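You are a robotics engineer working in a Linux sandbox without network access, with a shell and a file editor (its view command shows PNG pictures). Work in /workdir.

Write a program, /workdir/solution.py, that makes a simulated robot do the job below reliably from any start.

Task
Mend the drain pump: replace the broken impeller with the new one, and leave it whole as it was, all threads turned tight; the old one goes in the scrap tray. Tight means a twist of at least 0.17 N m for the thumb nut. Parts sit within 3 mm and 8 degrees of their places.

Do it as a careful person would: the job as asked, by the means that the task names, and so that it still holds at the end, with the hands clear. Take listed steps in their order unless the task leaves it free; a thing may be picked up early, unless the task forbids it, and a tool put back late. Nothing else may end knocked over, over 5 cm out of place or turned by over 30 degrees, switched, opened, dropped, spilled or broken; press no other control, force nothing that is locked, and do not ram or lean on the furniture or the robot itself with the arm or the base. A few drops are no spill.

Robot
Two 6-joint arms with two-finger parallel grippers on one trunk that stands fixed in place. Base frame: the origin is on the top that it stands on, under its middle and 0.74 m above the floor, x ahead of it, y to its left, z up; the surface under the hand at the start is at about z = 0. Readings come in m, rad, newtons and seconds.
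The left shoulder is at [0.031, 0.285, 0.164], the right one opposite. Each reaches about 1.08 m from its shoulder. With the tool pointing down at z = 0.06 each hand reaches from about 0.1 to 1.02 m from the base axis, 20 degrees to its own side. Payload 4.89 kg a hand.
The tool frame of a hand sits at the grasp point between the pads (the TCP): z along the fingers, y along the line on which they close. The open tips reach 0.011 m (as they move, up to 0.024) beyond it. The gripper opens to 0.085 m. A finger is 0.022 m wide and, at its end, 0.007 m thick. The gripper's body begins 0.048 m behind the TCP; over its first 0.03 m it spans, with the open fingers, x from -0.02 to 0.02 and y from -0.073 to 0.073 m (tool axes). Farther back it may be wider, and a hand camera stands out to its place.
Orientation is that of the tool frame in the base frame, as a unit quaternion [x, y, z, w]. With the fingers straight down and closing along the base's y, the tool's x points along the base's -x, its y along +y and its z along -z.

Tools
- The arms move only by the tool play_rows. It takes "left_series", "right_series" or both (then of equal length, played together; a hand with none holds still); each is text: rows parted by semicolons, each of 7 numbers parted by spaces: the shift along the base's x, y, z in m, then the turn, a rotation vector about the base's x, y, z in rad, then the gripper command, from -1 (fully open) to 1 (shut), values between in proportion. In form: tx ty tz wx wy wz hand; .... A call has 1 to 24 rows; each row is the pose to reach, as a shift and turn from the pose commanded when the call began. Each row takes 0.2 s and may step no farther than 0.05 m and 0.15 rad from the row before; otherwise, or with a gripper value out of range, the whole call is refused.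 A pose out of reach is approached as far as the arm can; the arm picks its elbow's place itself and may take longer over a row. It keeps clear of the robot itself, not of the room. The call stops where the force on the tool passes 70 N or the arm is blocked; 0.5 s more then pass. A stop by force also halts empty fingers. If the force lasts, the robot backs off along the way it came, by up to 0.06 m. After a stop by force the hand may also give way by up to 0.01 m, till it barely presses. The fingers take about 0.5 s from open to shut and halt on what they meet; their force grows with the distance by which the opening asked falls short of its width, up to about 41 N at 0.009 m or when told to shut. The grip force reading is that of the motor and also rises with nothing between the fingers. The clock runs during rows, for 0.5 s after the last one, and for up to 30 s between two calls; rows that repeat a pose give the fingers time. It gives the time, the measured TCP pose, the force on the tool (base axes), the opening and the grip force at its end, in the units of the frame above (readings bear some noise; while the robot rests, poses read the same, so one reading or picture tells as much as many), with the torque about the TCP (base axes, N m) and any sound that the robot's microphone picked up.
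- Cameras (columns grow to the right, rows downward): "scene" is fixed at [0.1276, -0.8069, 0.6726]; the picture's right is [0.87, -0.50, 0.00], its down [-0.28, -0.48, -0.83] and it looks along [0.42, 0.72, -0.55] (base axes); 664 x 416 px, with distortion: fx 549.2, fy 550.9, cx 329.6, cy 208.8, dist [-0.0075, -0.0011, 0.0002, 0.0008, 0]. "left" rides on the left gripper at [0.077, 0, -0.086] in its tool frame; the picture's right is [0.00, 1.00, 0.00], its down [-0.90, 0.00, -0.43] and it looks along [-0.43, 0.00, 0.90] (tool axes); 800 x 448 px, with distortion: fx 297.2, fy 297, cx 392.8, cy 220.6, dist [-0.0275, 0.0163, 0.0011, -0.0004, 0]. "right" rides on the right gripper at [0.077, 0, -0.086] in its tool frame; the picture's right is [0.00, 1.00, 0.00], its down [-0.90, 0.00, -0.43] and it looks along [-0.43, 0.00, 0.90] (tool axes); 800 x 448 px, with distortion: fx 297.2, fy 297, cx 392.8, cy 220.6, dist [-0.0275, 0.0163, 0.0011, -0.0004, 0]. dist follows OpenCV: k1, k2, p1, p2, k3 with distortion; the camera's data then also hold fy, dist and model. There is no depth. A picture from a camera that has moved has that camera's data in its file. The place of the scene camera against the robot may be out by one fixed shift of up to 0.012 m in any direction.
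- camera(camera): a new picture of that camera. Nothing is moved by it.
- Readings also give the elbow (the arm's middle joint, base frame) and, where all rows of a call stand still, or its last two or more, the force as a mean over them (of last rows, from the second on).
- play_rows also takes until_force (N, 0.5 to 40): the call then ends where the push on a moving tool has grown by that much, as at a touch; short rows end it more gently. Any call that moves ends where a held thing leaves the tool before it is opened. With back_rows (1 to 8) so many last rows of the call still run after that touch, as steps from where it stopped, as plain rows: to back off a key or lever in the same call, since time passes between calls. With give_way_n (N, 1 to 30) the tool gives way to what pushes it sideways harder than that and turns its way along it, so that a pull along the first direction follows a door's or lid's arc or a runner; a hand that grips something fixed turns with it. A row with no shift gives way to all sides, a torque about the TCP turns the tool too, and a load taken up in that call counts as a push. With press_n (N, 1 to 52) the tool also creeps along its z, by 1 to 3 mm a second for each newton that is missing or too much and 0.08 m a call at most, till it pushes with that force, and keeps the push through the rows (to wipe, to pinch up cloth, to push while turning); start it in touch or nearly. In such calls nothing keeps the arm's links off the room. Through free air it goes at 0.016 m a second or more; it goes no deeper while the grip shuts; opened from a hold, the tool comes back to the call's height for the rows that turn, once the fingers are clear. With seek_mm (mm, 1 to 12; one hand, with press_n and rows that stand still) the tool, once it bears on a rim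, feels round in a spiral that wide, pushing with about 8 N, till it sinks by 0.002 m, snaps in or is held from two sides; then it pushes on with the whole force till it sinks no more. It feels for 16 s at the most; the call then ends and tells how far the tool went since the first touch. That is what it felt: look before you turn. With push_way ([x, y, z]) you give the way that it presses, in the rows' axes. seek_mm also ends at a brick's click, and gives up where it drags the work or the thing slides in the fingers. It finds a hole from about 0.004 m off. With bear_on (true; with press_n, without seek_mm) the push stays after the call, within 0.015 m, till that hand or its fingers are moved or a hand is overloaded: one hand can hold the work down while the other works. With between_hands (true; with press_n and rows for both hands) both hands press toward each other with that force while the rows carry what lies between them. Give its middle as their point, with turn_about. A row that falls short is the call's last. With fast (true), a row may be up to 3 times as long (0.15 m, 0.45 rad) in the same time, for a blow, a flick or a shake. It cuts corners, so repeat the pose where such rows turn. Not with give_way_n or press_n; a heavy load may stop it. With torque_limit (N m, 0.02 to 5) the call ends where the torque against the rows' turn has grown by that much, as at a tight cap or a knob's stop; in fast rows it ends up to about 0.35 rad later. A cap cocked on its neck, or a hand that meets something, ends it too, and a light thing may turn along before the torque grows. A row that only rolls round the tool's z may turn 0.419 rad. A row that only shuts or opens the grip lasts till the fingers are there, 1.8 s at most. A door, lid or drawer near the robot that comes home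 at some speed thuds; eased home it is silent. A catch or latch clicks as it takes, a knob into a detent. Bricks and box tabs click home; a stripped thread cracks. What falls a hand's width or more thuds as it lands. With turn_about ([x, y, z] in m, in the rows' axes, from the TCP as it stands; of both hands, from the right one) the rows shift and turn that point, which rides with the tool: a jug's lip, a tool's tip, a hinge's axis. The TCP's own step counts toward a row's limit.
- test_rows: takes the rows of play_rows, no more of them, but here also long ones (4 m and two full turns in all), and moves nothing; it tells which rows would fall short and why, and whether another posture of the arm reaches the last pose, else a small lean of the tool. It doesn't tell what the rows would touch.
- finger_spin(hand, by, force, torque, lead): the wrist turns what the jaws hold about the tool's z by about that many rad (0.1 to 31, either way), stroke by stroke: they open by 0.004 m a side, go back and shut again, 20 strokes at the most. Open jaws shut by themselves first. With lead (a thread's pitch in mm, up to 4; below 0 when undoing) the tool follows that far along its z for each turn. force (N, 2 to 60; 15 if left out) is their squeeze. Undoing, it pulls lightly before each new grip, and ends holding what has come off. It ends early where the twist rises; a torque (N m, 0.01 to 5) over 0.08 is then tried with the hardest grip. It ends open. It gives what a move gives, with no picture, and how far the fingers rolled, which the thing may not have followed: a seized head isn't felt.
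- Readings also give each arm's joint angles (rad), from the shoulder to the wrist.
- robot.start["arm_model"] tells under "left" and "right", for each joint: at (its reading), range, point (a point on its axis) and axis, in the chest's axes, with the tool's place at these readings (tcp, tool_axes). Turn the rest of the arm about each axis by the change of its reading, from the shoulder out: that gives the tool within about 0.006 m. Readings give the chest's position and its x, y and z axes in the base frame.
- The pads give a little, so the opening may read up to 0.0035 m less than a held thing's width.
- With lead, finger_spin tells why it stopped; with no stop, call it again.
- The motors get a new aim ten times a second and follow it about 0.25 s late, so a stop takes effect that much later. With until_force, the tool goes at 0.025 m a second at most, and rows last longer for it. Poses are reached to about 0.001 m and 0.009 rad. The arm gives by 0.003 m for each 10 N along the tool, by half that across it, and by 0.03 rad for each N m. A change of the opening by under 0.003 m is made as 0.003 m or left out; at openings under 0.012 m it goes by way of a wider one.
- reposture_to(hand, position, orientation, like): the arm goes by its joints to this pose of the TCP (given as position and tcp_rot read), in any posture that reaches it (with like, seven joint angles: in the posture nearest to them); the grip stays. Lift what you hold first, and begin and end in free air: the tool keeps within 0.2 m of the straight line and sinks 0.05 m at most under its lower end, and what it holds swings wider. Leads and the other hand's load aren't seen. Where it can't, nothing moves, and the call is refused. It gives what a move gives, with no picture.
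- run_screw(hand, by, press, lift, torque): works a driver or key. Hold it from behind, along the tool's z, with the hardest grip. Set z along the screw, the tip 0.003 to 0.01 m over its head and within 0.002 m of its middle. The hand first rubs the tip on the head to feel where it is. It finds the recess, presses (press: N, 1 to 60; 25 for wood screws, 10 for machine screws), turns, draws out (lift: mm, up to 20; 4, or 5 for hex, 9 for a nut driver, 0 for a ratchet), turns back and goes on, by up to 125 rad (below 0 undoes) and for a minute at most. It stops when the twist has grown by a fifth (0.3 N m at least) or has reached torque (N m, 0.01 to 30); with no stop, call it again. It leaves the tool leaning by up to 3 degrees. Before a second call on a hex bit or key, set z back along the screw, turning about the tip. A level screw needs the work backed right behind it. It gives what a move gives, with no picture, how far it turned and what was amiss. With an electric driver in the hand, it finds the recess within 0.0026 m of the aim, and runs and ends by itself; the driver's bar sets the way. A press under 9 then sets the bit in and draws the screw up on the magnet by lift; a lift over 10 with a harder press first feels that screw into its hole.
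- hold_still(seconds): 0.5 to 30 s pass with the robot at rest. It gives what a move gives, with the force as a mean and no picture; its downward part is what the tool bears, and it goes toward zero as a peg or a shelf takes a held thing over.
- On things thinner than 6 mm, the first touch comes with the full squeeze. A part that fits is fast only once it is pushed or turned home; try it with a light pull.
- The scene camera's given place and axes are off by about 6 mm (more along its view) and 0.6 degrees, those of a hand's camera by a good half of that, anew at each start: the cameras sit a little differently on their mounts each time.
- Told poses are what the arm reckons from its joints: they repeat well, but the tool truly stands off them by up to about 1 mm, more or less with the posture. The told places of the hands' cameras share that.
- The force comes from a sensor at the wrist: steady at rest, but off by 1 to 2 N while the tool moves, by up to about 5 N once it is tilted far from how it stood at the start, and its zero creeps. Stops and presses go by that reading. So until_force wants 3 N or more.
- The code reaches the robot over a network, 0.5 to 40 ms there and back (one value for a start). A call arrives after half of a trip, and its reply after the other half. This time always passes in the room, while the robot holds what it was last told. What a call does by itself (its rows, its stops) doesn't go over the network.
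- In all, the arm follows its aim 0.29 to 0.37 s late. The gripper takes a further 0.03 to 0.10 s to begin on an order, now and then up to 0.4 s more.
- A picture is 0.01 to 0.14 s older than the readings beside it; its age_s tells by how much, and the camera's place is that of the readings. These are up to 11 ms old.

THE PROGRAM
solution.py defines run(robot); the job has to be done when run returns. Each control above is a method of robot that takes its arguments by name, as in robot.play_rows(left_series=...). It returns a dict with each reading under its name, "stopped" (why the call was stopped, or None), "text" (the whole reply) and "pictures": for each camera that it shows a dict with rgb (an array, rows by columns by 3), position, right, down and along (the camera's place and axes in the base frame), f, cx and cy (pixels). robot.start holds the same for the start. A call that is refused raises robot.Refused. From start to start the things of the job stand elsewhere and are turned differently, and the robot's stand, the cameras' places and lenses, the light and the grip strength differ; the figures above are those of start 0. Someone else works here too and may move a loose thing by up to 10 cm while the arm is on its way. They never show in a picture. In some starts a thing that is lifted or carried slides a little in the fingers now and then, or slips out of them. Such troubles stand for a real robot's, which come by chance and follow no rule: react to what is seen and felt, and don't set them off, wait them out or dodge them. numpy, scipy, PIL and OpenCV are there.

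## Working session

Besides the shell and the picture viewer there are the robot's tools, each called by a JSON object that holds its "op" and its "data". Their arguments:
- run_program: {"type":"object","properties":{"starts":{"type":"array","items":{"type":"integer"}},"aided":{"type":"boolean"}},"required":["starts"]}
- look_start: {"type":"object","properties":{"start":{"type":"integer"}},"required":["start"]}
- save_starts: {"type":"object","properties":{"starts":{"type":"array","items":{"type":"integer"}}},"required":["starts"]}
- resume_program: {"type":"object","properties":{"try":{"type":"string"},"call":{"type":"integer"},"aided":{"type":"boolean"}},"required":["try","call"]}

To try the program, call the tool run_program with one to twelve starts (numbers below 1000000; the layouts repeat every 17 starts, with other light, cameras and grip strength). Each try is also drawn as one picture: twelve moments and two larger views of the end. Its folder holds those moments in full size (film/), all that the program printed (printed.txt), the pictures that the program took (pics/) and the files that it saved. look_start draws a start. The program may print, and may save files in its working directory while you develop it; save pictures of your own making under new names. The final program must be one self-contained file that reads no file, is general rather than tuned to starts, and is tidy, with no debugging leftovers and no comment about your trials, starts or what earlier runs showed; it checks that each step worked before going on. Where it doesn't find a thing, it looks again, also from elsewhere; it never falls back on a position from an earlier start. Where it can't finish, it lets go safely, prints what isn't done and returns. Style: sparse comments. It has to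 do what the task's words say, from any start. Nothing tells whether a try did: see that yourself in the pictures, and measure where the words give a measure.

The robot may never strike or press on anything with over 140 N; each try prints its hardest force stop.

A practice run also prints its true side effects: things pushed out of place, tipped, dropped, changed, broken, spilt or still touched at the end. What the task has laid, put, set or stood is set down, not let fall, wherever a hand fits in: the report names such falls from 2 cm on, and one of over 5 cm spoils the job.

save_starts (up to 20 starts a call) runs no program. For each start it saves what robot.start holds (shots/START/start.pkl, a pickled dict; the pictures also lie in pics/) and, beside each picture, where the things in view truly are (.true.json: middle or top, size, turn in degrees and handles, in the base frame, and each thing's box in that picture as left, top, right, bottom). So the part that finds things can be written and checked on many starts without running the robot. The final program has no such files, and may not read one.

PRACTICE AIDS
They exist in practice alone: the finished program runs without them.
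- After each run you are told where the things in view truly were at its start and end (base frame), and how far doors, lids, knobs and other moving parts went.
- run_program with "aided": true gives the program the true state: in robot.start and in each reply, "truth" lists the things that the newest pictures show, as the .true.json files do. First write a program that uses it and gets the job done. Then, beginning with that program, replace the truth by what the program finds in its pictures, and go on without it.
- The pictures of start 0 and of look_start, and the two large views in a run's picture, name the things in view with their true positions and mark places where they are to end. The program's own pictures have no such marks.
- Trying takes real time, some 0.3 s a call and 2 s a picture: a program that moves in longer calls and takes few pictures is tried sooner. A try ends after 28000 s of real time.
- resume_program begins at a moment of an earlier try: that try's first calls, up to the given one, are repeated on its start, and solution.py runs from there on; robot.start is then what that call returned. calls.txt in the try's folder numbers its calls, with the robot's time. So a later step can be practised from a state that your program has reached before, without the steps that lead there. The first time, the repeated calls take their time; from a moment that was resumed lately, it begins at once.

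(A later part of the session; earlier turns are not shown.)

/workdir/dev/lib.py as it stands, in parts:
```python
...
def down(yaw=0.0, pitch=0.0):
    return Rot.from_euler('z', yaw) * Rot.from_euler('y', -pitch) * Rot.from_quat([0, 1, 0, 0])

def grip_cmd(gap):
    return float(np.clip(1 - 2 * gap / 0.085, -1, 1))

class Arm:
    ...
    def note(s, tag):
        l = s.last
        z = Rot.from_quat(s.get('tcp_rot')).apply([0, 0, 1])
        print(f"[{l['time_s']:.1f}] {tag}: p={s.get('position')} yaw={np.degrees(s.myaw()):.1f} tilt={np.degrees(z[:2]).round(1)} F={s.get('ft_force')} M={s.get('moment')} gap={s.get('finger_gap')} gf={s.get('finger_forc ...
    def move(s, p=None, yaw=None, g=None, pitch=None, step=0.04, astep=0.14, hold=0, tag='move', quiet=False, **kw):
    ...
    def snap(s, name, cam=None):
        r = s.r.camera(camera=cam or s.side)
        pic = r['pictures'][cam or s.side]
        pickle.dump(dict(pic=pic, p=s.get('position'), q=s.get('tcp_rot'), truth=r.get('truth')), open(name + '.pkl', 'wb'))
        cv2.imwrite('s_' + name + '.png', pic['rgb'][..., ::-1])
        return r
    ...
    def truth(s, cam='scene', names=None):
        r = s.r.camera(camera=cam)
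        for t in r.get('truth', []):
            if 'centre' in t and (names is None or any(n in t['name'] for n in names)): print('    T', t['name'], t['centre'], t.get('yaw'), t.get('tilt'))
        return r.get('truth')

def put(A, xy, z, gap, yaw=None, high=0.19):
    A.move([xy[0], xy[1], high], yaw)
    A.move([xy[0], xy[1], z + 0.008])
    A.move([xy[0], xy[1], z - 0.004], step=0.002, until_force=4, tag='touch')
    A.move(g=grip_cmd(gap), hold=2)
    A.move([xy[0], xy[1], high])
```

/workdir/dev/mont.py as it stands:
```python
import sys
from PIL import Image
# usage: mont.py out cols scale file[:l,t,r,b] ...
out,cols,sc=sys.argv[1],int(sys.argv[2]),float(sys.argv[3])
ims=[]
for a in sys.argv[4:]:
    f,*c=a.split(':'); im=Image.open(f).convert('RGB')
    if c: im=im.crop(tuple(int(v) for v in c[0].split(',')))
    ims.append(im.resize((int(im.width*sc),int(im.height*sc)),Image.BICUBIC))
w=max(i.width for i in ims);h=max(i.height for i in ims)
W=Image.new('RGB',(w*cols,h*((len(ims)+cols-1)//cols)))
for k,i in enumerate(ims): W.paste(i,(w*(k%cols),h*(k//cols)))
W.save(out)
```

View /tmp/a.png

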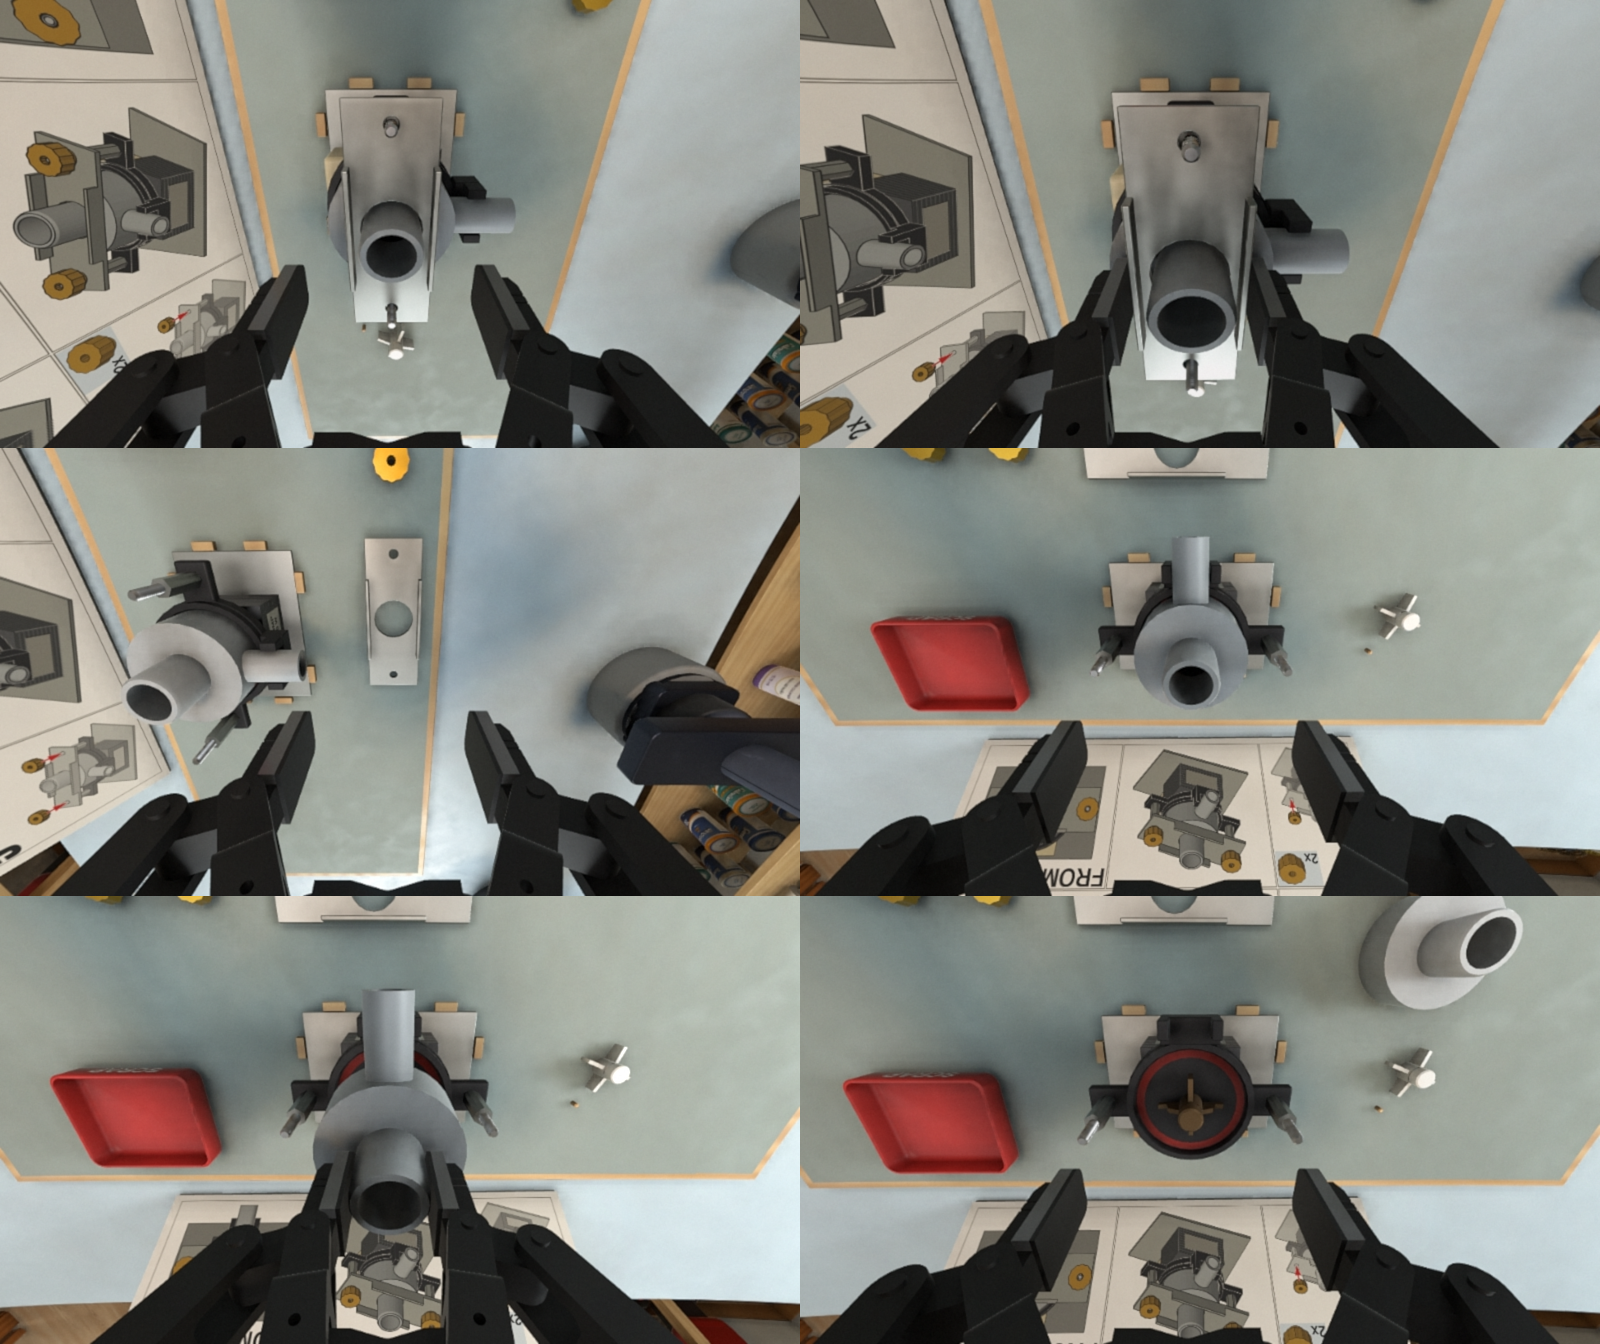

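View /tmp/b.png

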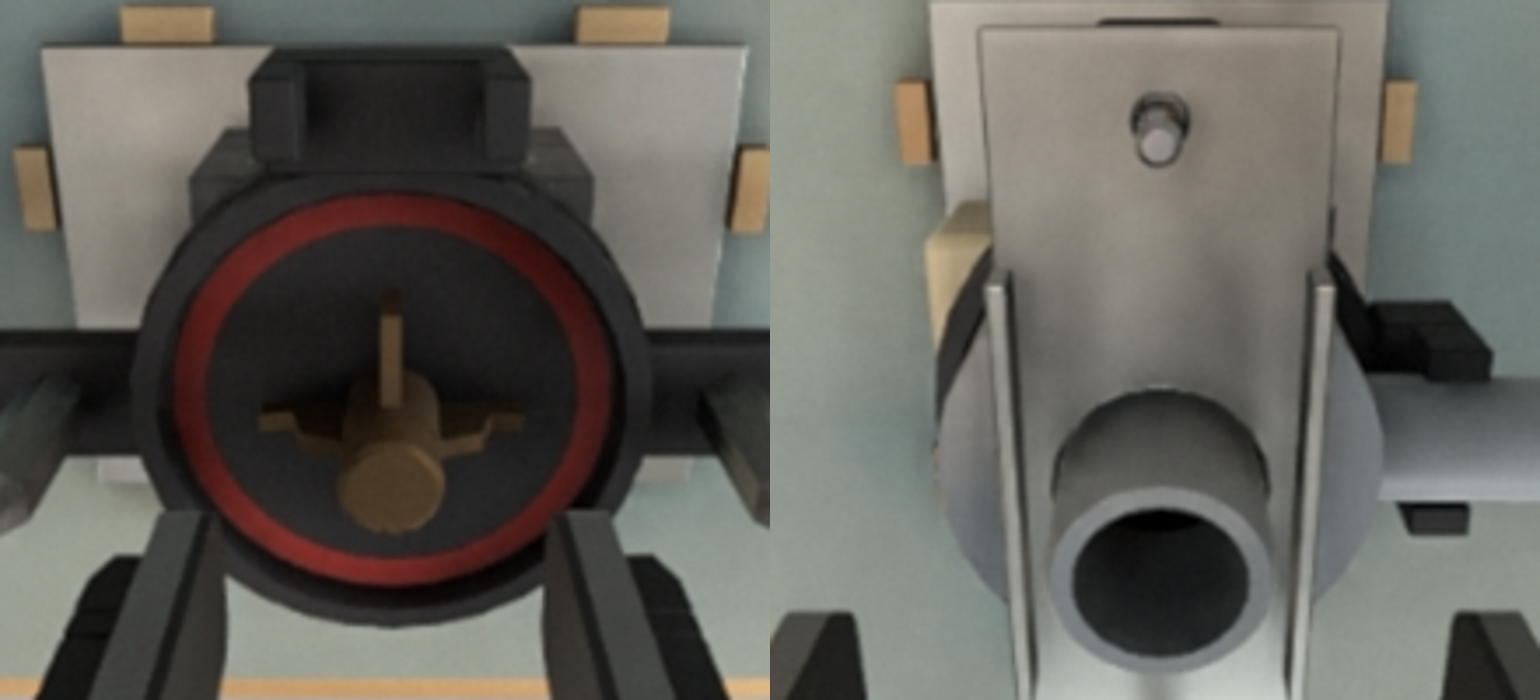

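```bash
cd /workdir && cat > dev/e4.py <<'EOF'
def run(robot):
    A = Arm(robot, 'right')
    A.move([0.394, -0.07, 0.115], 0, g=grip_cmd(0.03), step=0.01)
    A.move(g=1, hold=4); A.snap('grip')
    for i in range(8):
        A.move(A.p + [0, 0, 0.002], hold=2); 
        if i % 2: A.truth('right', ['imp', 'motor'])
    A.move(A.p + [0, 0, 0.02], step=0.004); A.snap('lift'); A.truth('right')
    A.move(A.p + [0, 0, 0.04])
    put(A, (0.434, -0.29), 0.115 - 0.06, 0.03)
    A.snap('tray'); A.truth('right')
    A.move([0.394, -0.07, 0.19], g=-1)
    A.move([0.394, -0.07, 0.12], g=grip_cmd(0.06)); A.snap('shaft')
    A.move([0.45, -0.07, 0.135], g=-1); A.snap('shaft2')
    A.move([0.394, -0.07, 0.15], np.pi/2, g=-1); A.snap('shaft3')
    A.move([0.389, 0.116, 0.15], 0, g=grip_cmd(0.03))
    A.move([0.389, 0.116, 0.051], np.radians(-21), step=0.02); A.snap('newpre')
    A.move(g=1, hold=4); A.snap('newgrip')
    A.move([0.389, 0.116, 0.16]); A.snap('newlift'); A.truth('right', ['imp'])
    A.move([0.394, -0.07, 0.16], 0)
    A.move([0.394, -0.07, 0.14], 0); A.snap('newover'); A.truth('right', ['imp', 'motor'])
EOF
cat dev/lib.py dev/e4.py > solution.py
```

```text
(no output)
```

{"op": "resume_program", "data": {"try": "005_start0", "call": 96, "aided": true}}

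```text
start 0: the program ran to its end; ended at 507 s after 45 calls; force stops 1, the hardest at 86 N; side effects: drain pump motor was pushed out of place; drain pump impeller is still touched; picture: runs/006_start0/film.png
truly, at the start (base frame, m): pump housing middle [0.376, -0.07, 0.104], turned -90.0 degrees; clamp plate middle [0.394, -0.07, 0.111], turned -90.0 degrees; new impeller middle [0.389, 0.116, 0.022], turned -21.0 degrees; thumb nut middle [0.394, -0.014, 0.117], turned -90.0 degrees; thumb nut middle [0.394, -0.126, 0.117], turned -90.0 degrees; scrap tray top [0.434, -0.29, 0.013], turned -90.0 degrees; pump leaflet middle [0.631, -0.095, 0.133], turned -89.0 degrees; pump motor middle [0.391, -0.07, 0.066], turned -90.0 degrees; pump board middle [0.364, -0.07, 0.009], turned -90.0 degrees; scrap tray middle [0.434, -0.29, 0.022], turned -90.0 degrees
truly, at the end (base frame, m): pump housing middle [0.282, 0.09, 0.042], turned -90.0 degrees; clamp plate middle [0.259, -0.081, 0.016], turned -90.0 degrees; new impeller middle [0.394, -0.07, 0.112], turned 0.0 degrees; thumb nut middle [0.261, -0.26, 0.017], turned 89.0 degrees; thumb nut middle [0.261, -0.2, 0.017], turned -88.0 degrees; broken impeller middle [0.436, -0.291, 0.111], turned -90.0 degrees; scrap tray top [0.434, -0.29, 0.013], turned -90.0 degrees; pump board middle [0.364, -0.07, 0.009], turned -90.0 degrees; pump leaflet middle [0.631, -0.095, 0.133], turned -89.0 degrees; pump motor middle [0.433, -0.291, 0.091], turned -90.0 degrees; scrap tray middle [0.434, -0.29, 0.021], turned -90.0 degrees
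the row's line, as far along as the tool got"), ('stops so far', '1, the hardest at 86 N'), ('stopped in row 3 (right hand)', "the force on the tool changed by as much as was asked; the commanded pose now lies on the row's line, as far along as the tool got")]
[488.9] move: p=[ 0.4364 -0.2906  0.1363] yaw=-0.5 tilt=[-0.1 -0.1] F=[-0.5 -0.3  0.3] M=[ 0.03 -0.06  0.  ] gap=0.0302 gf=0.1
[490.0] move: p=[ 0.4338 -0.2899  0.19  ] yaw=-0.5 tilt=[-0.  -0.1] F=[ 0.1 -0.3  0.2] M=[ 0.03  0.03 -0.01] gap=0.0302 gf=0.0
    T pump housing [0.282, 0.09, 0.042] -90.0 0
    T clamp plate [0.259, -0.081, 0.016] -90.0 0
    T new impeller [0.389, 0.116, 0.022] -21.0 0
    T thumb nut [0.261, -0.26, 0.017] 89.0 0
    T thumb nut [0.261, -0.2, 0.017] -88.0 0
    T broken impeller [0.436, -0.291, 0.111] -90.0 0
    T pump motor [0.433, -0.291, 0.091] -90.0 0
    T scrap tray [0.434, -0.29, 0.021] -90.0 0
    T pump leaflet [0.631, -0.095, 0.133] -89.0 0
    T pump board [0.364, -0.07, 0.009] -90.0 0
    T teal t-shirt [0.195, -0.587, 0.032] None None
[491.9] move: p=[ 0.3931 -0.0696  0.1899] yaw=-0.5 tilt=[-0.1 -0.5] F=[ 0.  -0.2  0. ] M=[0.03 0.01 0.  ] gap=0.0853 gf=0.1
[492.9] move: p=[ 0.3939 -0.0708  0.12  ] yaw=-0.5 tilt=[0.1 0.1] F=[-0.3 -0.1  1.2] M=[ 0.02 -0.04  0.  ] gap=0.0601 gf=0.0
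[493.9] move: p=[ 0.4503 -0.0704  0.135 ] yaw=-0.5 tilt=[0.  0.2] F=[-0.3 -0.1 -0.2] M=[ 0.01 -0.04 -0.01] gap=0.0853 gf=0.0
[497.0] move: p=[ 0.3936 -0.0705  0.1496] yaw=89.8 tilt=[-0.1  0.2] F=[ 0.4  0.3 -0.3] M=[-0.04  0.07 -0.01] gap=0.0853 gf=0.2
[500.1] move: p=[0.3881 0.1157 0.15  ] yaw=-0.2 tilt=[ 0.3 -0.1] F=[-0.3 -0.4  0. ] M=[ 0.05 -0.03 -0.01] gap=0.0302 gf=0.2
[501.7] move: p=[0.3884 0.1158 0.0506] yaw=-21.2 tilt=[ 0.  -0.4] F=[-0.6  0.3  0.4] M=[-0.05 -0.08 -0.01] gap=0.0302 gf=0.0
[503.6] move: p=[0.3884 0.1158 0.0507] yaw=-21.2 tilt=[ 0.  -0.4] F=[-0.3  0.4  0.9] M=[-0.05 -0.01  0.  ] gap=0.0148 gf=40.8
[504.8] move: p=[0.3885 0.1157 0.1599] yaw=-21.2 tilt=[ 0.  -0.4] F=[-0.4  0.2 -0.3] M=[-0.04 -0.04 -0.01] gap=0.0148 gf=40.4
    T new impeller [0.389, 0.116, 0.131] -21.0 0
[506.5] move: p=[ 0.3936 -0.0698  0.1596] yaw=-0.2 tilt=[ 0.2 -0.2] F=[-0.4  0.3  0.8] M=[-0.06 -0.04 -0.02] gap=0.0148 gf=40.9
[507.4] move: p=[ 0.3939 -0.0698  0.1405] yaw=-0.3 tilt=[ 0.1 -0.2] F=[0.2 0.2 0.4] M=[-0.04  0.04  0.  ] gap=0.0148 gf=40.9
    T new impeller [0.394, -0.07, 0.112] 0.0 0
    T broken impeller [0.436, -0.291, 0.111] -90.0 0
    T pump motor [0.433, -0.291, 0.091] -90.0 0
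```

```bash
cd /workdir/runs/006_start0; grep -v ">>" printed.txt | cut -c1-170 | head -24; python3 ../../dev/mont.py /tmp/a.png 2 2.5 s_grip.png:240,130,540,400 s_newlift.png:240,130,540,400 s_newpre.png:240,130,540,400 s_shaft.png:240,60,540,330
```

```text
[469.2] move: p=[ 0.3944 -0.0701  0.115 ] yaw=-0.5 tilt=[-0.3  0.5] F=[0.6 0.7 0.4] M=[-0.1   0.11  0.01] gap=0.0299 gf=0.0
[471.0] move: p=[ 0.3943 -0.0703  0.1151] yaw=-0.5 tilt=[-0.3  0.5] F=[ 0.  -0.6  1. ] M=[-0.09  0.08  0.  ] gap=0.0148 gf=41.0
[472.3] move: p=[ 0.3943 -0.0703  0.1151] yaw=-0.5 tilt=[-0.2  0.5] F=[ 0.7  0.6 -5.8] M=[-0.05  0.04  0.  ] gap=0.0148 gf=40.9
[473.5] move: p=[ 0.3941 -0.0703  0.1167] yaw=-0.5 tilt=[-0.3  0.5] F=[ 0.3  0.  -8.4] M=[-0.01  0.05 -0.01] gap=0.0148 gf=41.0
    T new impeller [0.389, 0.116, 0.022] -21.0 0
    T broken impeller [0.394, -0.07, 0.087] -90.0 0
    T pump motor [0.391, -0.07, 0.067] -90.0 0
[474.8] move: p=[ 0.3941 -0.0702  0.1181] yaw=-0.5 tilt=[-0.3  0.5] F=[ 0.4 -0.3 -8.4] M=[ 0.03  0.05 -0.01] gap=0.0148 gf=41.0
[476.0] move: p=[ 0.3939 -0.0703  0.1227] yaw=-0.5 tilt=[-0.3  0.3] F=[ 0.2  0.6 -9.2] M=[-0.09  0.05 -0.02] gap=0.0148 gf=40.5
    T new impeller [0.389, 0.116, 0.022] -21.0 0
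    T broken impeller [0.393, -0.07, 0.094] -90.0 0
    T pump motor [0.39, -0.07, 0.074] -90.0 0
[477.2] move: p=[ 0.3943 -0.0696  0.1252] yaw=-0.6 tilt=[-0.3  0.5] F=[ 0.3  0.5 -9. ] M=[-0.07  0.06 -0.01] gap=0.0148 gf=40.8
[478.5] move: p=[ 0.3943 -0.0695  0.1268] yaw=-0.6 tilt=[-0.3  0.5] F=[-0.2  0.3 -7.9] M=[-0.06 -0.01 -0.02] gap=0.0148 gf=41.1
    T new impeller [0.389, 0.116, 0.022] -21.0 0
    T broken impeller [0.394, -0.069, 0.097] -90.0 0
    T pump motor [0.391, -0.069, 0.077] -90.0 0
[479.7] move: p=[ 0.3942 -0.0694  0.1291] yaw=-0.6 tilt=[-0.3  0.5] F=[ 0.1  0.5 -8.5] M=[-0.08  0.03 -0.01] gap=0.0148 gf=40.4
[481.0] move: p=[ 0.3939 -0.0695  0.131 ] yaw=-0.6 tilt=[-0.3  0.5] F=[-0.1  0.5 -8.7] M=[-0.07 -0.01 -0.01] gap=0.0148 gf=41.0
    T new impeller [0.389, 0.116, 0.022] -21.0 0
    T broken impeller [0.394, -0.069, 0.102] -90.0 0
    T pump motor [0.391, -0.07, 0.082] -90.0 0
[482.6] move: p=[ 0.3938 -0.0697  0.1511] yaw=-0.6 tilt=[-0.3  0.5] F=[-0.5  0.9 -8.4] M=[-0.14 -0.04 -0.02] gap=0.0148 gf=40.2
    T pump housing [0.282, 0.09, 0.042] -90.0 0
```

View /tmp/a.png

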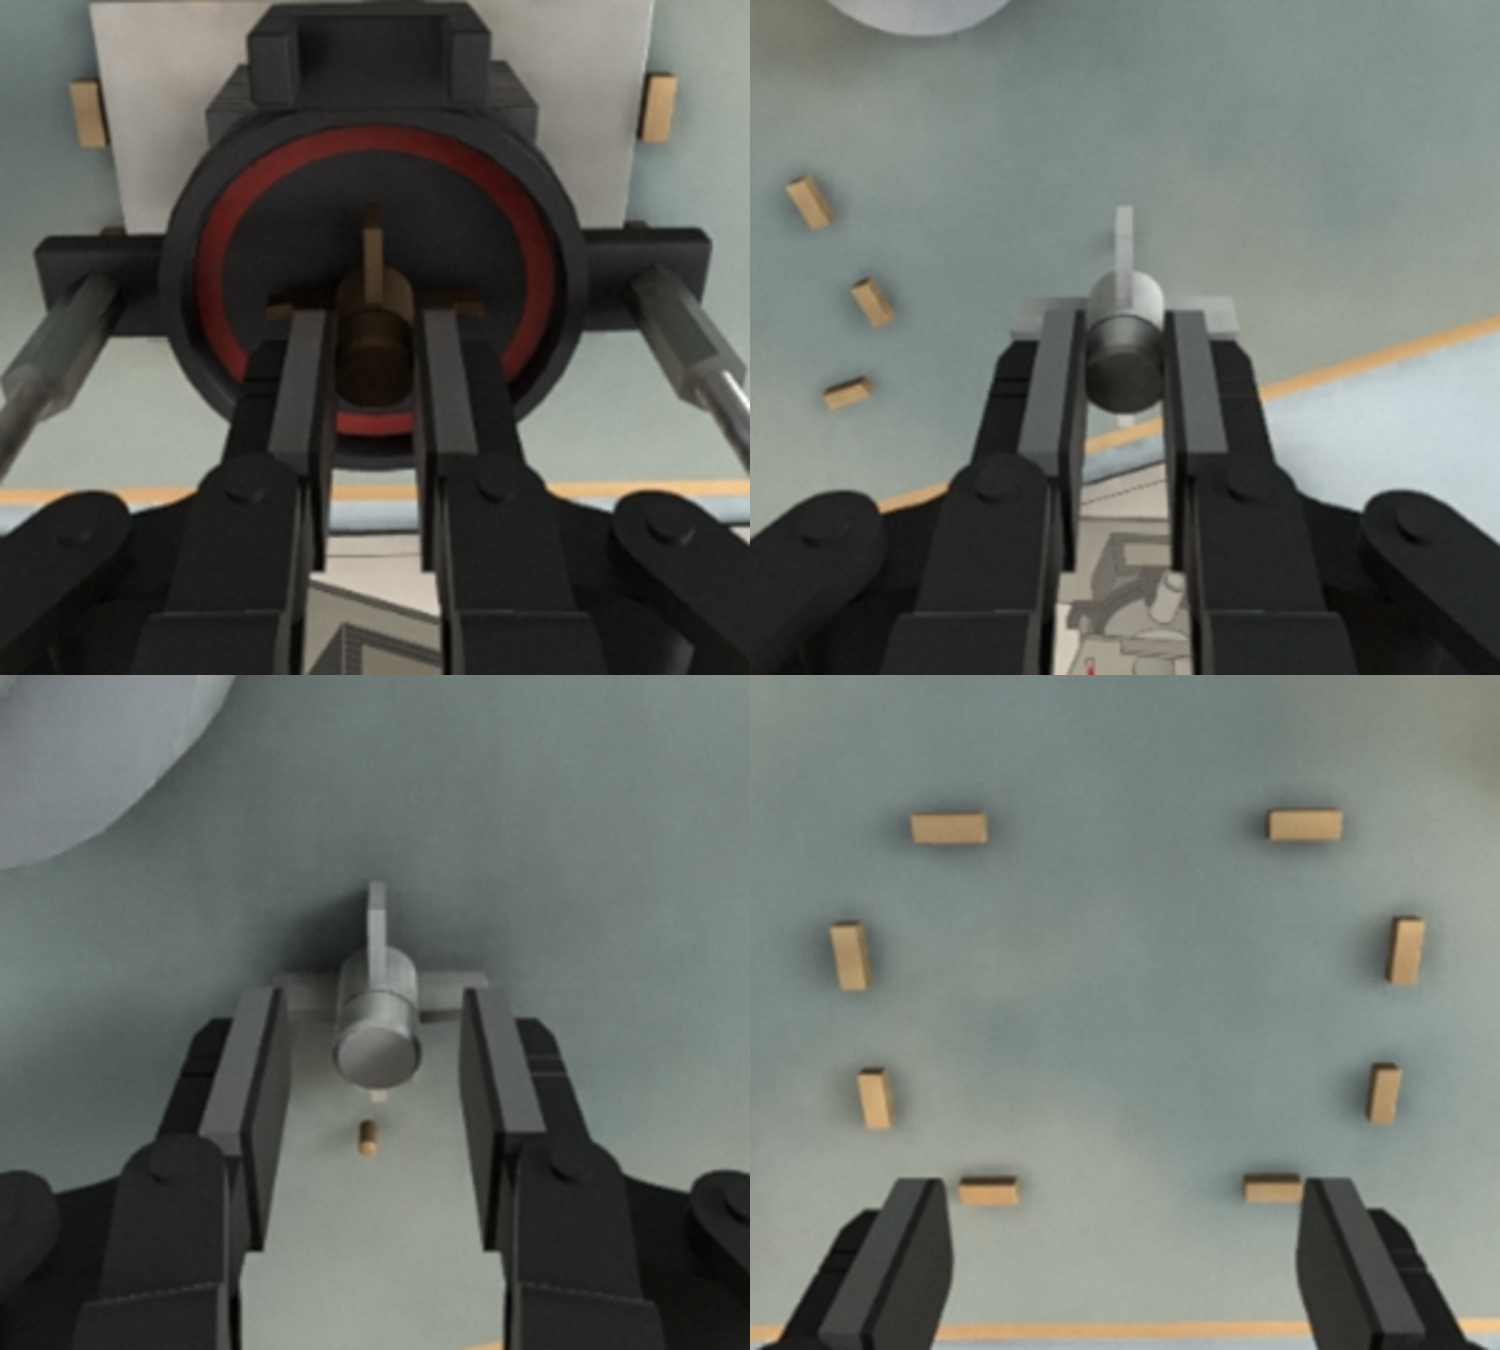

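```bash
cd /workdir && cat > dev/e5.py <<'EOF'
def run(robot):
    A, L = Arm(robot, 'right'), Arm(robot, 'left')
    A.move([0.394, -0.07, 0.2], np.pi/2, g=grip_cmd(0.028))
    A.move([0.394, -0.13, 0.2])
    t = 0.85
    R = down(-np.pi/2, t); z = R.apply([0, 0, 1]); x = R.apply([1, 0, 0])
    corner = np.array([0.394, -0.07 + 0.022, 0.079])
    tcp = corner - 0.019 * z - 0.011 * x
    print(tcp)
    L.last = A.last
    L.move([0.394, 0.25, 0.25], -np.pi/2, g=grip_cmd(0.064))
    L.move([0.394, 0.10, 0.2], pitch=t)
    L.move(tcp - 0.08 * z + [0, 0, 0.015]); L.snap('l0'); A.snap('r0')
    L.move(tcp + [0, 0, 0.015], step=0.01); L.snap('l1'); A.snap('r1')
    L.move(tcp + [0, 0, -0.012], step=0.003, until_force=5, tag='touch')
    L.snap('l2'); A.snap('r2')
    L.move(hold=8, press_n=30, push_way=[0, 0, -1], bear_on=True, tag='press')
    L.snap('l3'); A.truth('right', ['motor', 'imp'])
    A.move([0.394, -0.07, 0.16])
    A.move([0.394, -0.07, 0.1145], step=0.01, until_force=8); A.snap('r3'); A.snap('sc', 'scene')
    A.move(g=1, hold=4); L.last = A.last; L.note('L')
    for i in range(14):
        A.move(A.p + [0, 0, 0.0015], hold=1); L.last = A.last; L.note('   L')
        if i % 3 == 2: A.truth('right', ['broken', 'motor'])
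    L.snap('l4'); A.snap('r4')
EOF
cat dev/lib.py dev/e5.py > solution.py
```

```text
(no output)
```

{"op": "resume_program", "data": {"try": "005_start0", "call": 96, "aided": true}}

```text
start 0: the program ran to its end; ended at 505 s after 41 calls; force stops 0; side effects: drain pump motor is still touched; drain pump worn is still touched; picture: runs/007_start0/film.png
truly, at the start (base frame, m): pump housing middle [0.376, -0.07, 0.104], turned -90.0 degrees; clamp plate middle [0.394, -0.07, 0.111], turned -90.0 degrees; new impeller middle [0.389, 0.116, 0.022], turned -21.0 degrees; thumb nut middle [0.394, -0.014, 0.117], turned -90.0 degrees; thumb nut middle [0.394, -0.126, 0.117], turned -90.0 degrees; scrap tray top [0.434, -0.29, 0.013], turned -90.0 degrees; pump leaflet middle [0.631, -0.095, 0.133], turned -89.0 degrees; pump motor middle [0.391, -0.07, 0.066], turned -90.0 degrees; pump board middle [0.364, -0.07, 0.009], turned -90.0 degrees; scrap tray middle [0.434, -0.29, 0.022], turned -90.0 degrees
truly, at the end (base frame, m): pump housing middle [0.282, 0.09, 0.042], turned -90.0 degrees; clamp plate middle [0.259, -0.081, 0.016], turned -90.0 degrees; new impeller middle [0.389, 0.116, 0.022], turned -21.0 degrees; thumb nut middle [0.261, -0.26, 0.017], turned 89.0 degrees; thumb nut middle [0.261, -0.2, 0.017], turned -88.0 degrees; broken impeller middle [0.394, -0.07, 0.107], turned -90.0 degrees; scrap tray top [0.434, -0.29, 0.013], turned -90.0 degrees; pump motor middle [0.391, -0.07, 0.066], turned -90.0 degrees; pump board middle [0.364, -0.07, 0.009], turned -90.0 degrees; pump leaflet middle [0.631, -0.095, 0.133], turned -89.0 degrees; scrap tray middle [0.434, -0.29, 0.022], turned -90.0 degrees
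gf=41.1
[496.8]    L: p=[ 0.3955 -0.0408  0.0971] yaw=-90.3 tilt=[ -0.2 -43.7] F=[-2.9  2.3 30.2] M=[-0.37  0.19  0.15] gap=0.0634 gf=9.0
    T broken impeller [0.394, -0.07, 0.095] -90.0 1
    T pump motor [0.391, -0.07, 0.066] -90.0 0
[497.8] move: p=[ 0.3937 -0.0695  0.1251] yaw=89.7 tilt=[-0.2  0.1] F=[ 0.7  1.  -0.5] M=[ 0.01  0.   -0.01] gap=0.0148 gf=40.5
[497.8]    L: p=[ 0.3955 -0.0408  0.0971] yaw=-90.3 tilt=[ -0.2 -43.7] F=[-2.7  2.8 30.2] M=[-0.38  0.19  0.1 ] gap=0.0634 gf=8.9
[498.9] move: p=[ 0.3938 -0.0694  0.1269] yaw=89.8 tilt=[-0.2  0.1] F=[ 0.2  0.2 -0.1] M=[-0.01  0.04 -0.01] gap=0.0148 gf=40.6
[498.9]    L: p=[ 0.3955 -0.0408  0.0971] yaw=-90.3 tilt=[ -0.2 -43.7] F=[-2.9  2.5 30.3] M=[-0.37  0.18  0.16] gap=0.0634 gf=8.9
[499.9] move: p=[ 0.3937 -0.0694  0.1281] yaw=89.8 tilt=[-0.2  0.1] F=[-0.4 -0.1  0. ] M=[-0.01 -0.03 -0.01] gap=0.0148 gf=40.9
[499.9]    L: p=[ 0.3955 -0.0408  0.0971] yaw=-90.3 tilt=[ -0.2 -43.7] F=[-2.9  2.4 30.3] M=[-0.38  0.17  0.14] gap=0.0634 gf=8.9
    T broken impeller [0.394, -0.07, 0.099] -90.0 1
    T pump motor [0.391, -0.07, 0.066] -90.0 0
[500.9] move: p=[ 0.3936 -0.0693  0.1291] yaw=89.8 tilt=[-0.2  0.1] F=[-0.4  0.2 -0.2] M=[-0.04 -0.04 -0.01] gap=0.0148 gf=41.9
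[500.9]    L: p=[ 0.3955 -0.0408  0.0971] yaw=-90.3 tilt=[ -0.2 -43.7] F=[-2.8  2.4 30.4] M=[-0.37  0.18  0.18] gap=0.0634 gf=8.9
[502.0] move: p=[ 0.3937 -0.0696  0.1316] yaw=89.8 tilt=[-0.2  0.1] F=[-0.4  0.5  0. ] M=[-0.09 -0.04 -0.02] gap=0.0148 gf=40.5
[502.0]    L: p=[ 0.3955 -0.0408  0.0971] yaw=-90.3 tilt=[ -0.2 -43.7] F=[-2.6  2.4 30.1] M=[-0.39  0.19  0.14] gap=0.0634 gf=8.5
[503.0] move: p=[ 0.3936 -0.0692  0.1325] yaw=89.8 tilt=[-0.2  0.1] F=[-0.4  0.6 -0.3] M=[-0.09 -0.05 -0.02] gap=0.0148 gf=40.7
[503.0]    L: p=[ 0.3955 -0.0408  0.0971] yaw=-90.3 tilt=[ -0.2 -43.7] F=[-2.7  2.2 29.8] M=[-0.4   0.17  0.13] gap=0.0634 gf=8.8
    T broken impeller [0.394, -0.071, 0.104] -90.0 1
    T pump motor [0.391, -0.07, 0.066] -90.0 0
[504.1] move: p=[ 0.3934 -0.0693  0.1338] yaw=89.8 tilt=[-0.2  0.1] F=[-0.3  0.2 -0.6] M=[-0.03 -0.03 -0.02] gap=0.0148 gf=40.6
[504.1]    L: p=[ 0.3955 -0.0408  0.0971] yaw=-90.3 tilt=[ -0.2 -43.7] F=[-2.7  2.4 30.3] M=[-0.38  0.18  0.15] gap=0.0634 gf=8.8
[505.1] move: p=[ 0.3935 -0.0695  0.1361] yaw=89.8 tilt=[-0.2  0.1] F=[-0.2  0.1 -0.2] M=[-0.02 -0.02 -0.01] gap=0.0148 gf=40.1
[505.1]    L: p=[ 0.3955 -0.0408  0.0971] yaw=-90.3 tilt=[ -0.2 -43.7] F=[-3.   2.3 30.2] M=[-0.39  0.15  0.16] gap=0.0634 gf=9.0
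```

```bash
cd /workdir/runs/007_start0; cut -c1-190 printed.txt | head -34
```

```text
[471.0] move: p=[ 0.3941 -0.0698  0.2001] yaw=89.8 tilt=[-0.2  0.1] F=[-0.6 -0.1 -0.5] M=[ 0.   -0.08 -0.01] gap=0.0281 gf=0.0
[472.0] move: p=[ 0.3932 -0.13    0.2001] yaw=89.7 tilt=[-0.3  0.3] F=[0.1 0.8 0.3] M=[-0.12  0.04 -0.01] gap=0.0281 gf=0.1
[ 0.394      -0.04098549  0.09980376]
[475.1] move: p=[0.3938 0.2494 0.2496] yaw=-90.0 tilt=[-0.2  0. ] F=[ 0.1 -0.1  0.4] M=[0.01 0.02 0.02] gap=0.0644 gf=0.2
[477.1] move: p=[0.394  0.0995 0.1998] yaw=-90.1 tilt=[ -0. -43.] F=[ 0.4  1.4 -1.4] M=[-0.29  0.04  0.04] gap=0.0644 gf=0.0
[478.3] move: p=[0.3939 0.0185 0.168 ] yaw=-90.1 tilt=[ -0. -43.] F=[ 0.2  0.3 -1.3] M=[-0.19  0.02  0.07] gap=0.0644 gf=0.0
[480.6] move: p=[ 0.394  -0.0411  0.1145] yaw=-90.0 tilt=[  0. -43.] F=[ 0.1  0.4 -1.2] M=[-0.17  0.02  0.06] gap=0.0644 gf=0.2
[482.9] touch: p=[ 0.3942 -0.041   0.0973] yaw=-90.0 tilt=[  0.  -43.1] F=[ 0.1  0.4 -0.7] M=[-0.19  0.01  0.09] gap=0.0644 gf=0.3 STOP stopped in row 9 (left hand): the force on the tool ch
    >> [('stopped', "stopped in row 9 (left hand): the force on the tool changed by as much as was asked; the commanded pose now lies on the row's line, as far along as the tool got"), ('sto
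[485.4] press: p=[ 0.3954 -0.0407  0.0971] yaw=-90.3 tilt=[ -0.2 -43.6] F=[-3.1  3.  30.3] M=[-0.35  0.2   0.13] gap=0.0634 gf=9.6
    >> [('stopped', None)]
    T new impeller [0.389, 0.116, 0.022] -21.0 0
    T broken impeller [0.394, -0.07, 0.086] -90.0 0
    T pump motor [0.391, -0.07, 0.066] -90.0 0
[486.5] move: p=[ 0.3933 -0.0692  0.1599] yaw=89.8 tilt=[-0.3 -0.2] F=[-0.3 -0.3  0.3] M=[ 0.05 -0.03  0.  ] gap=0.0281 gf=0.0
[488.9] move: p=[ 0.3933 -0.0693  0.1148] yaw=89.8 tilt=[-0.2  0.1] F=[0.  0.3 0.5] M=[-0.05  0.02  0.  ] gap=0.0281 gf=0.1
    >> [('stopped', None)]
[490.6] move: p=[ 0.3937 -0.0693  0.1151] yaw=89.7 tilt=[-0.2  0.1] F=[2.6 0.2 1.2] M=[-0.06  0.04  0.  ] gap=0.0148 gf=40.4
[490.6] L: p=[ 0.3954 -0.0407  0.0971] yaw=-90.3 tilt=[ -0.2 -43.7] F=[-2.9  2.  29.9] M=[-0.37  0.16  0.24] gap=0.0634 gf=9.5
[491.6] move: p=[ 0.3938 -0.0693  0.1151] yaw=89.7 tilt=[-0.2  0.1] F=[ 1.1  0.5 -2.7] M=[-0.05  0.02 -0.01] gap=0.0148 gf=41.2
[491.6]    L: p=[ 0.3954 -0.0407  0.0971] yaw=-90.3 tilt=[ -0.2 -43.7] F=[-3.   3.  29.9] M=[-0.41  0.17  0.14] gap=0.0634 gf=9.4
[492.6] move: p=[ 0.3938 -0.0693  0.1151] yaw=89.7 tilt=[-0.2  0.1] F=[ 1.3  0.5 -5.7] M=[-0.04  0.07  0.  ] gap=0.0148 gf=40.8
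[492.6]    L: p=[ 0.3954 -0.0407  0.0971] yaw=-90.3 tilt=[ -0.2 -43.7] F=[-3.1  2.5 30.1] M=[-0.38  0.17  0.15] gap=0.0634 gf=9.1
[493.7] move: p=[ 0.3938 -0.0693  0.1151] yaw=89.7 tilt=[-0.2  0.1] F=[  1.3   0.9 -12.5] M=[-0.05 -0.01  0.  ] gap=0.0148 gf=40.5
[493.7]    L: p=[ 0.3954 -0.0407  0.0971] yaw=-90.3 tilt=[ -0.2 -43.7] F=[-3.   3.  30.6] M=[-0.37  0.2   0.12] gap=0.0634 gf=8.8
    T broken impeller [0.394, -0.07, 0.086] -90.0 0
    T pump motor [0.391, -0.07, 0.066] -90.0 0
[494.7] move: p=[ 0.3938 -0.0694  0.1151] yaw=89.7 tilt=[-0.2  0.1] F=[  1.4   0.8 -15.7] M=[-0.04  0.02  0.  ] gap=0.0148 gf=40.5
[494.7]    L: p=[ 0.3954 -0.0408  0.0971] yaw=-90.3 tilt=[ -0.2 -43.7] F=[-2.8  2.8 30.6] M=[-0.35  0.21  0.08] gap=0.0634 gf=8.8
[495.7] move: p=[ 0.3938 -0.0694  0.1151] yaw=89.7 tilt=[-0.2  0.1] F=[  1.7   1.2 -22.4] M=[-0.03 -0.01  0.  ] gap=0.0148 gf=40.7
[495.7]    L: p=[ 0.3954 -0.0408  0.0971] yaw=-90.3 tilt=[ -0.2 -43.7] F=[-2.7  2.7 30.3] M=[-0.39  0.22  0.1 ] gap=0.0634 gf=8.9
[496.8] move: p=[ 0.394  -0.0692  0.1243] yaw=89.8 tilt=[-0.2  0.2] F=[ 0.4  1.1 -0.1] M=[ 0.04 -0.01 -0.01] gap=0.0148 gf=41.1
[496.8]    L: p=[ 0.3955 -0.0408  0.0971] yaw=-90.3 tilt=[ -0.2 -43.7] F=[-2.9  2.3 30.2] M=[-0.37  0.19  0.15] gap=0.0634 gf=9.0
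    T broken impeller [0.394, -0.07, 0.095] -90.0 1
```

```bash
cd /workdir/runs/007_start0; tail -2 calls.txt; python3 ../../dev/mont.py /tmp/a.png 2 1 s_l1.png s_l3.png s_r2.png s_r3.png s_sc.png s_r4.png
```

```text
136 505.1 s camera
137 505.1 s camera
```

View /tmp/a.png

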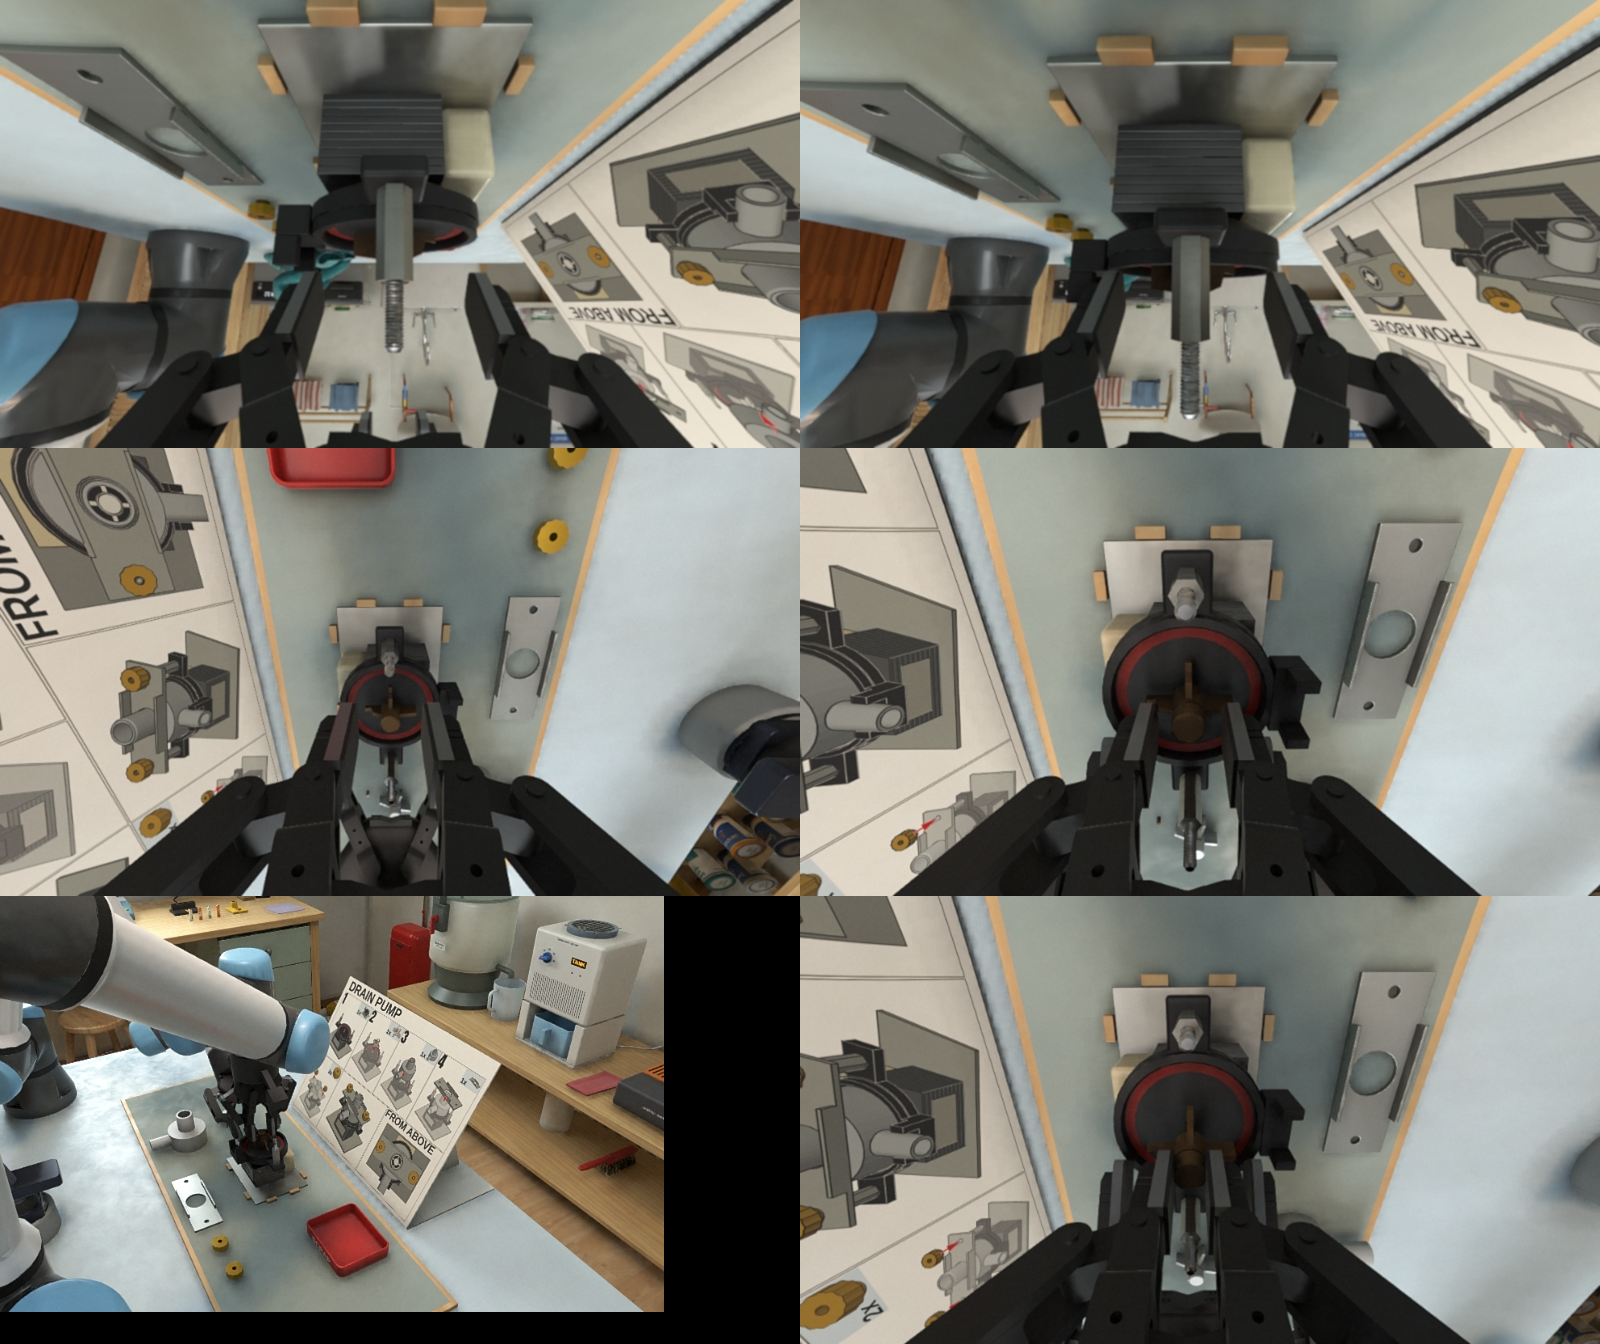

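```bash
cd /workdir && cat > dev/e6.py <<'EOF'
def run(robot):
    A, L = Arm(robot, 'right'), Arm(robot, 'left')
    L.pitch = 0.85; L.g = grip_cmd(0.064)
    A.move([0.394, -0.07, 0.17]); A.move([0.394, -0.15, 0.19])
    L.move(L.p + [0, 0, 0.015]); L.snap('l0')
    L.move(L.p + [0, 0.08, 0.07]); L.snap('l1')
    L.move([0.394, 0.2, 0.25]); L.move([0.40, 0.50, 0.35], pitch=0)
    put(A, (0.434, -0.29), 0.115 - 0.06, 0.03, yaw=0)
    A.snap('tray'); A.truth('right', ['imp'])
    A.move([0.394, -0.07, 0.19], g=-1)
    A.move([0.394, -0.07, 0.14], g=grip_cmd(0.06)); A.snap('shaft')
    A.move([0.45, -0.07, 0.14], g=-1); A.snap('shaft2')
    A.move([0.394, -0.07, 0.15], np.pi/2, g=-1); A.snap('shaft3')
    A.move([0.389, 0.116, 0.16], 0, g=grip_cmd(0.03))
    A.move([0.389, 0.116, 0.0505], np.radians(-21), step=0.02); A.snap('newpre')
    A.move(g=1, hold=4); A.snap('newgrip')
    A.move([0.389, 0.116, 0.18]); A.snap('newlift'); A.truth('right', ['imp'])
    A.move([0.394, -0.07, 0.18], 0)
    A.move([0.394, -0.07, 0.14], 0); A.snap('newover'); A.truth('right', ['imp', 'motor'])
    A.move([0.394, -0.07, 0.11], step=0.002, until_force=4, tag='touch'); A.snap('t1'); A.truth('right', ['new', 'motor'])
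EOF
cat dev/lib.py dev/e6.py > solution.py
```

```text
(no output)
```

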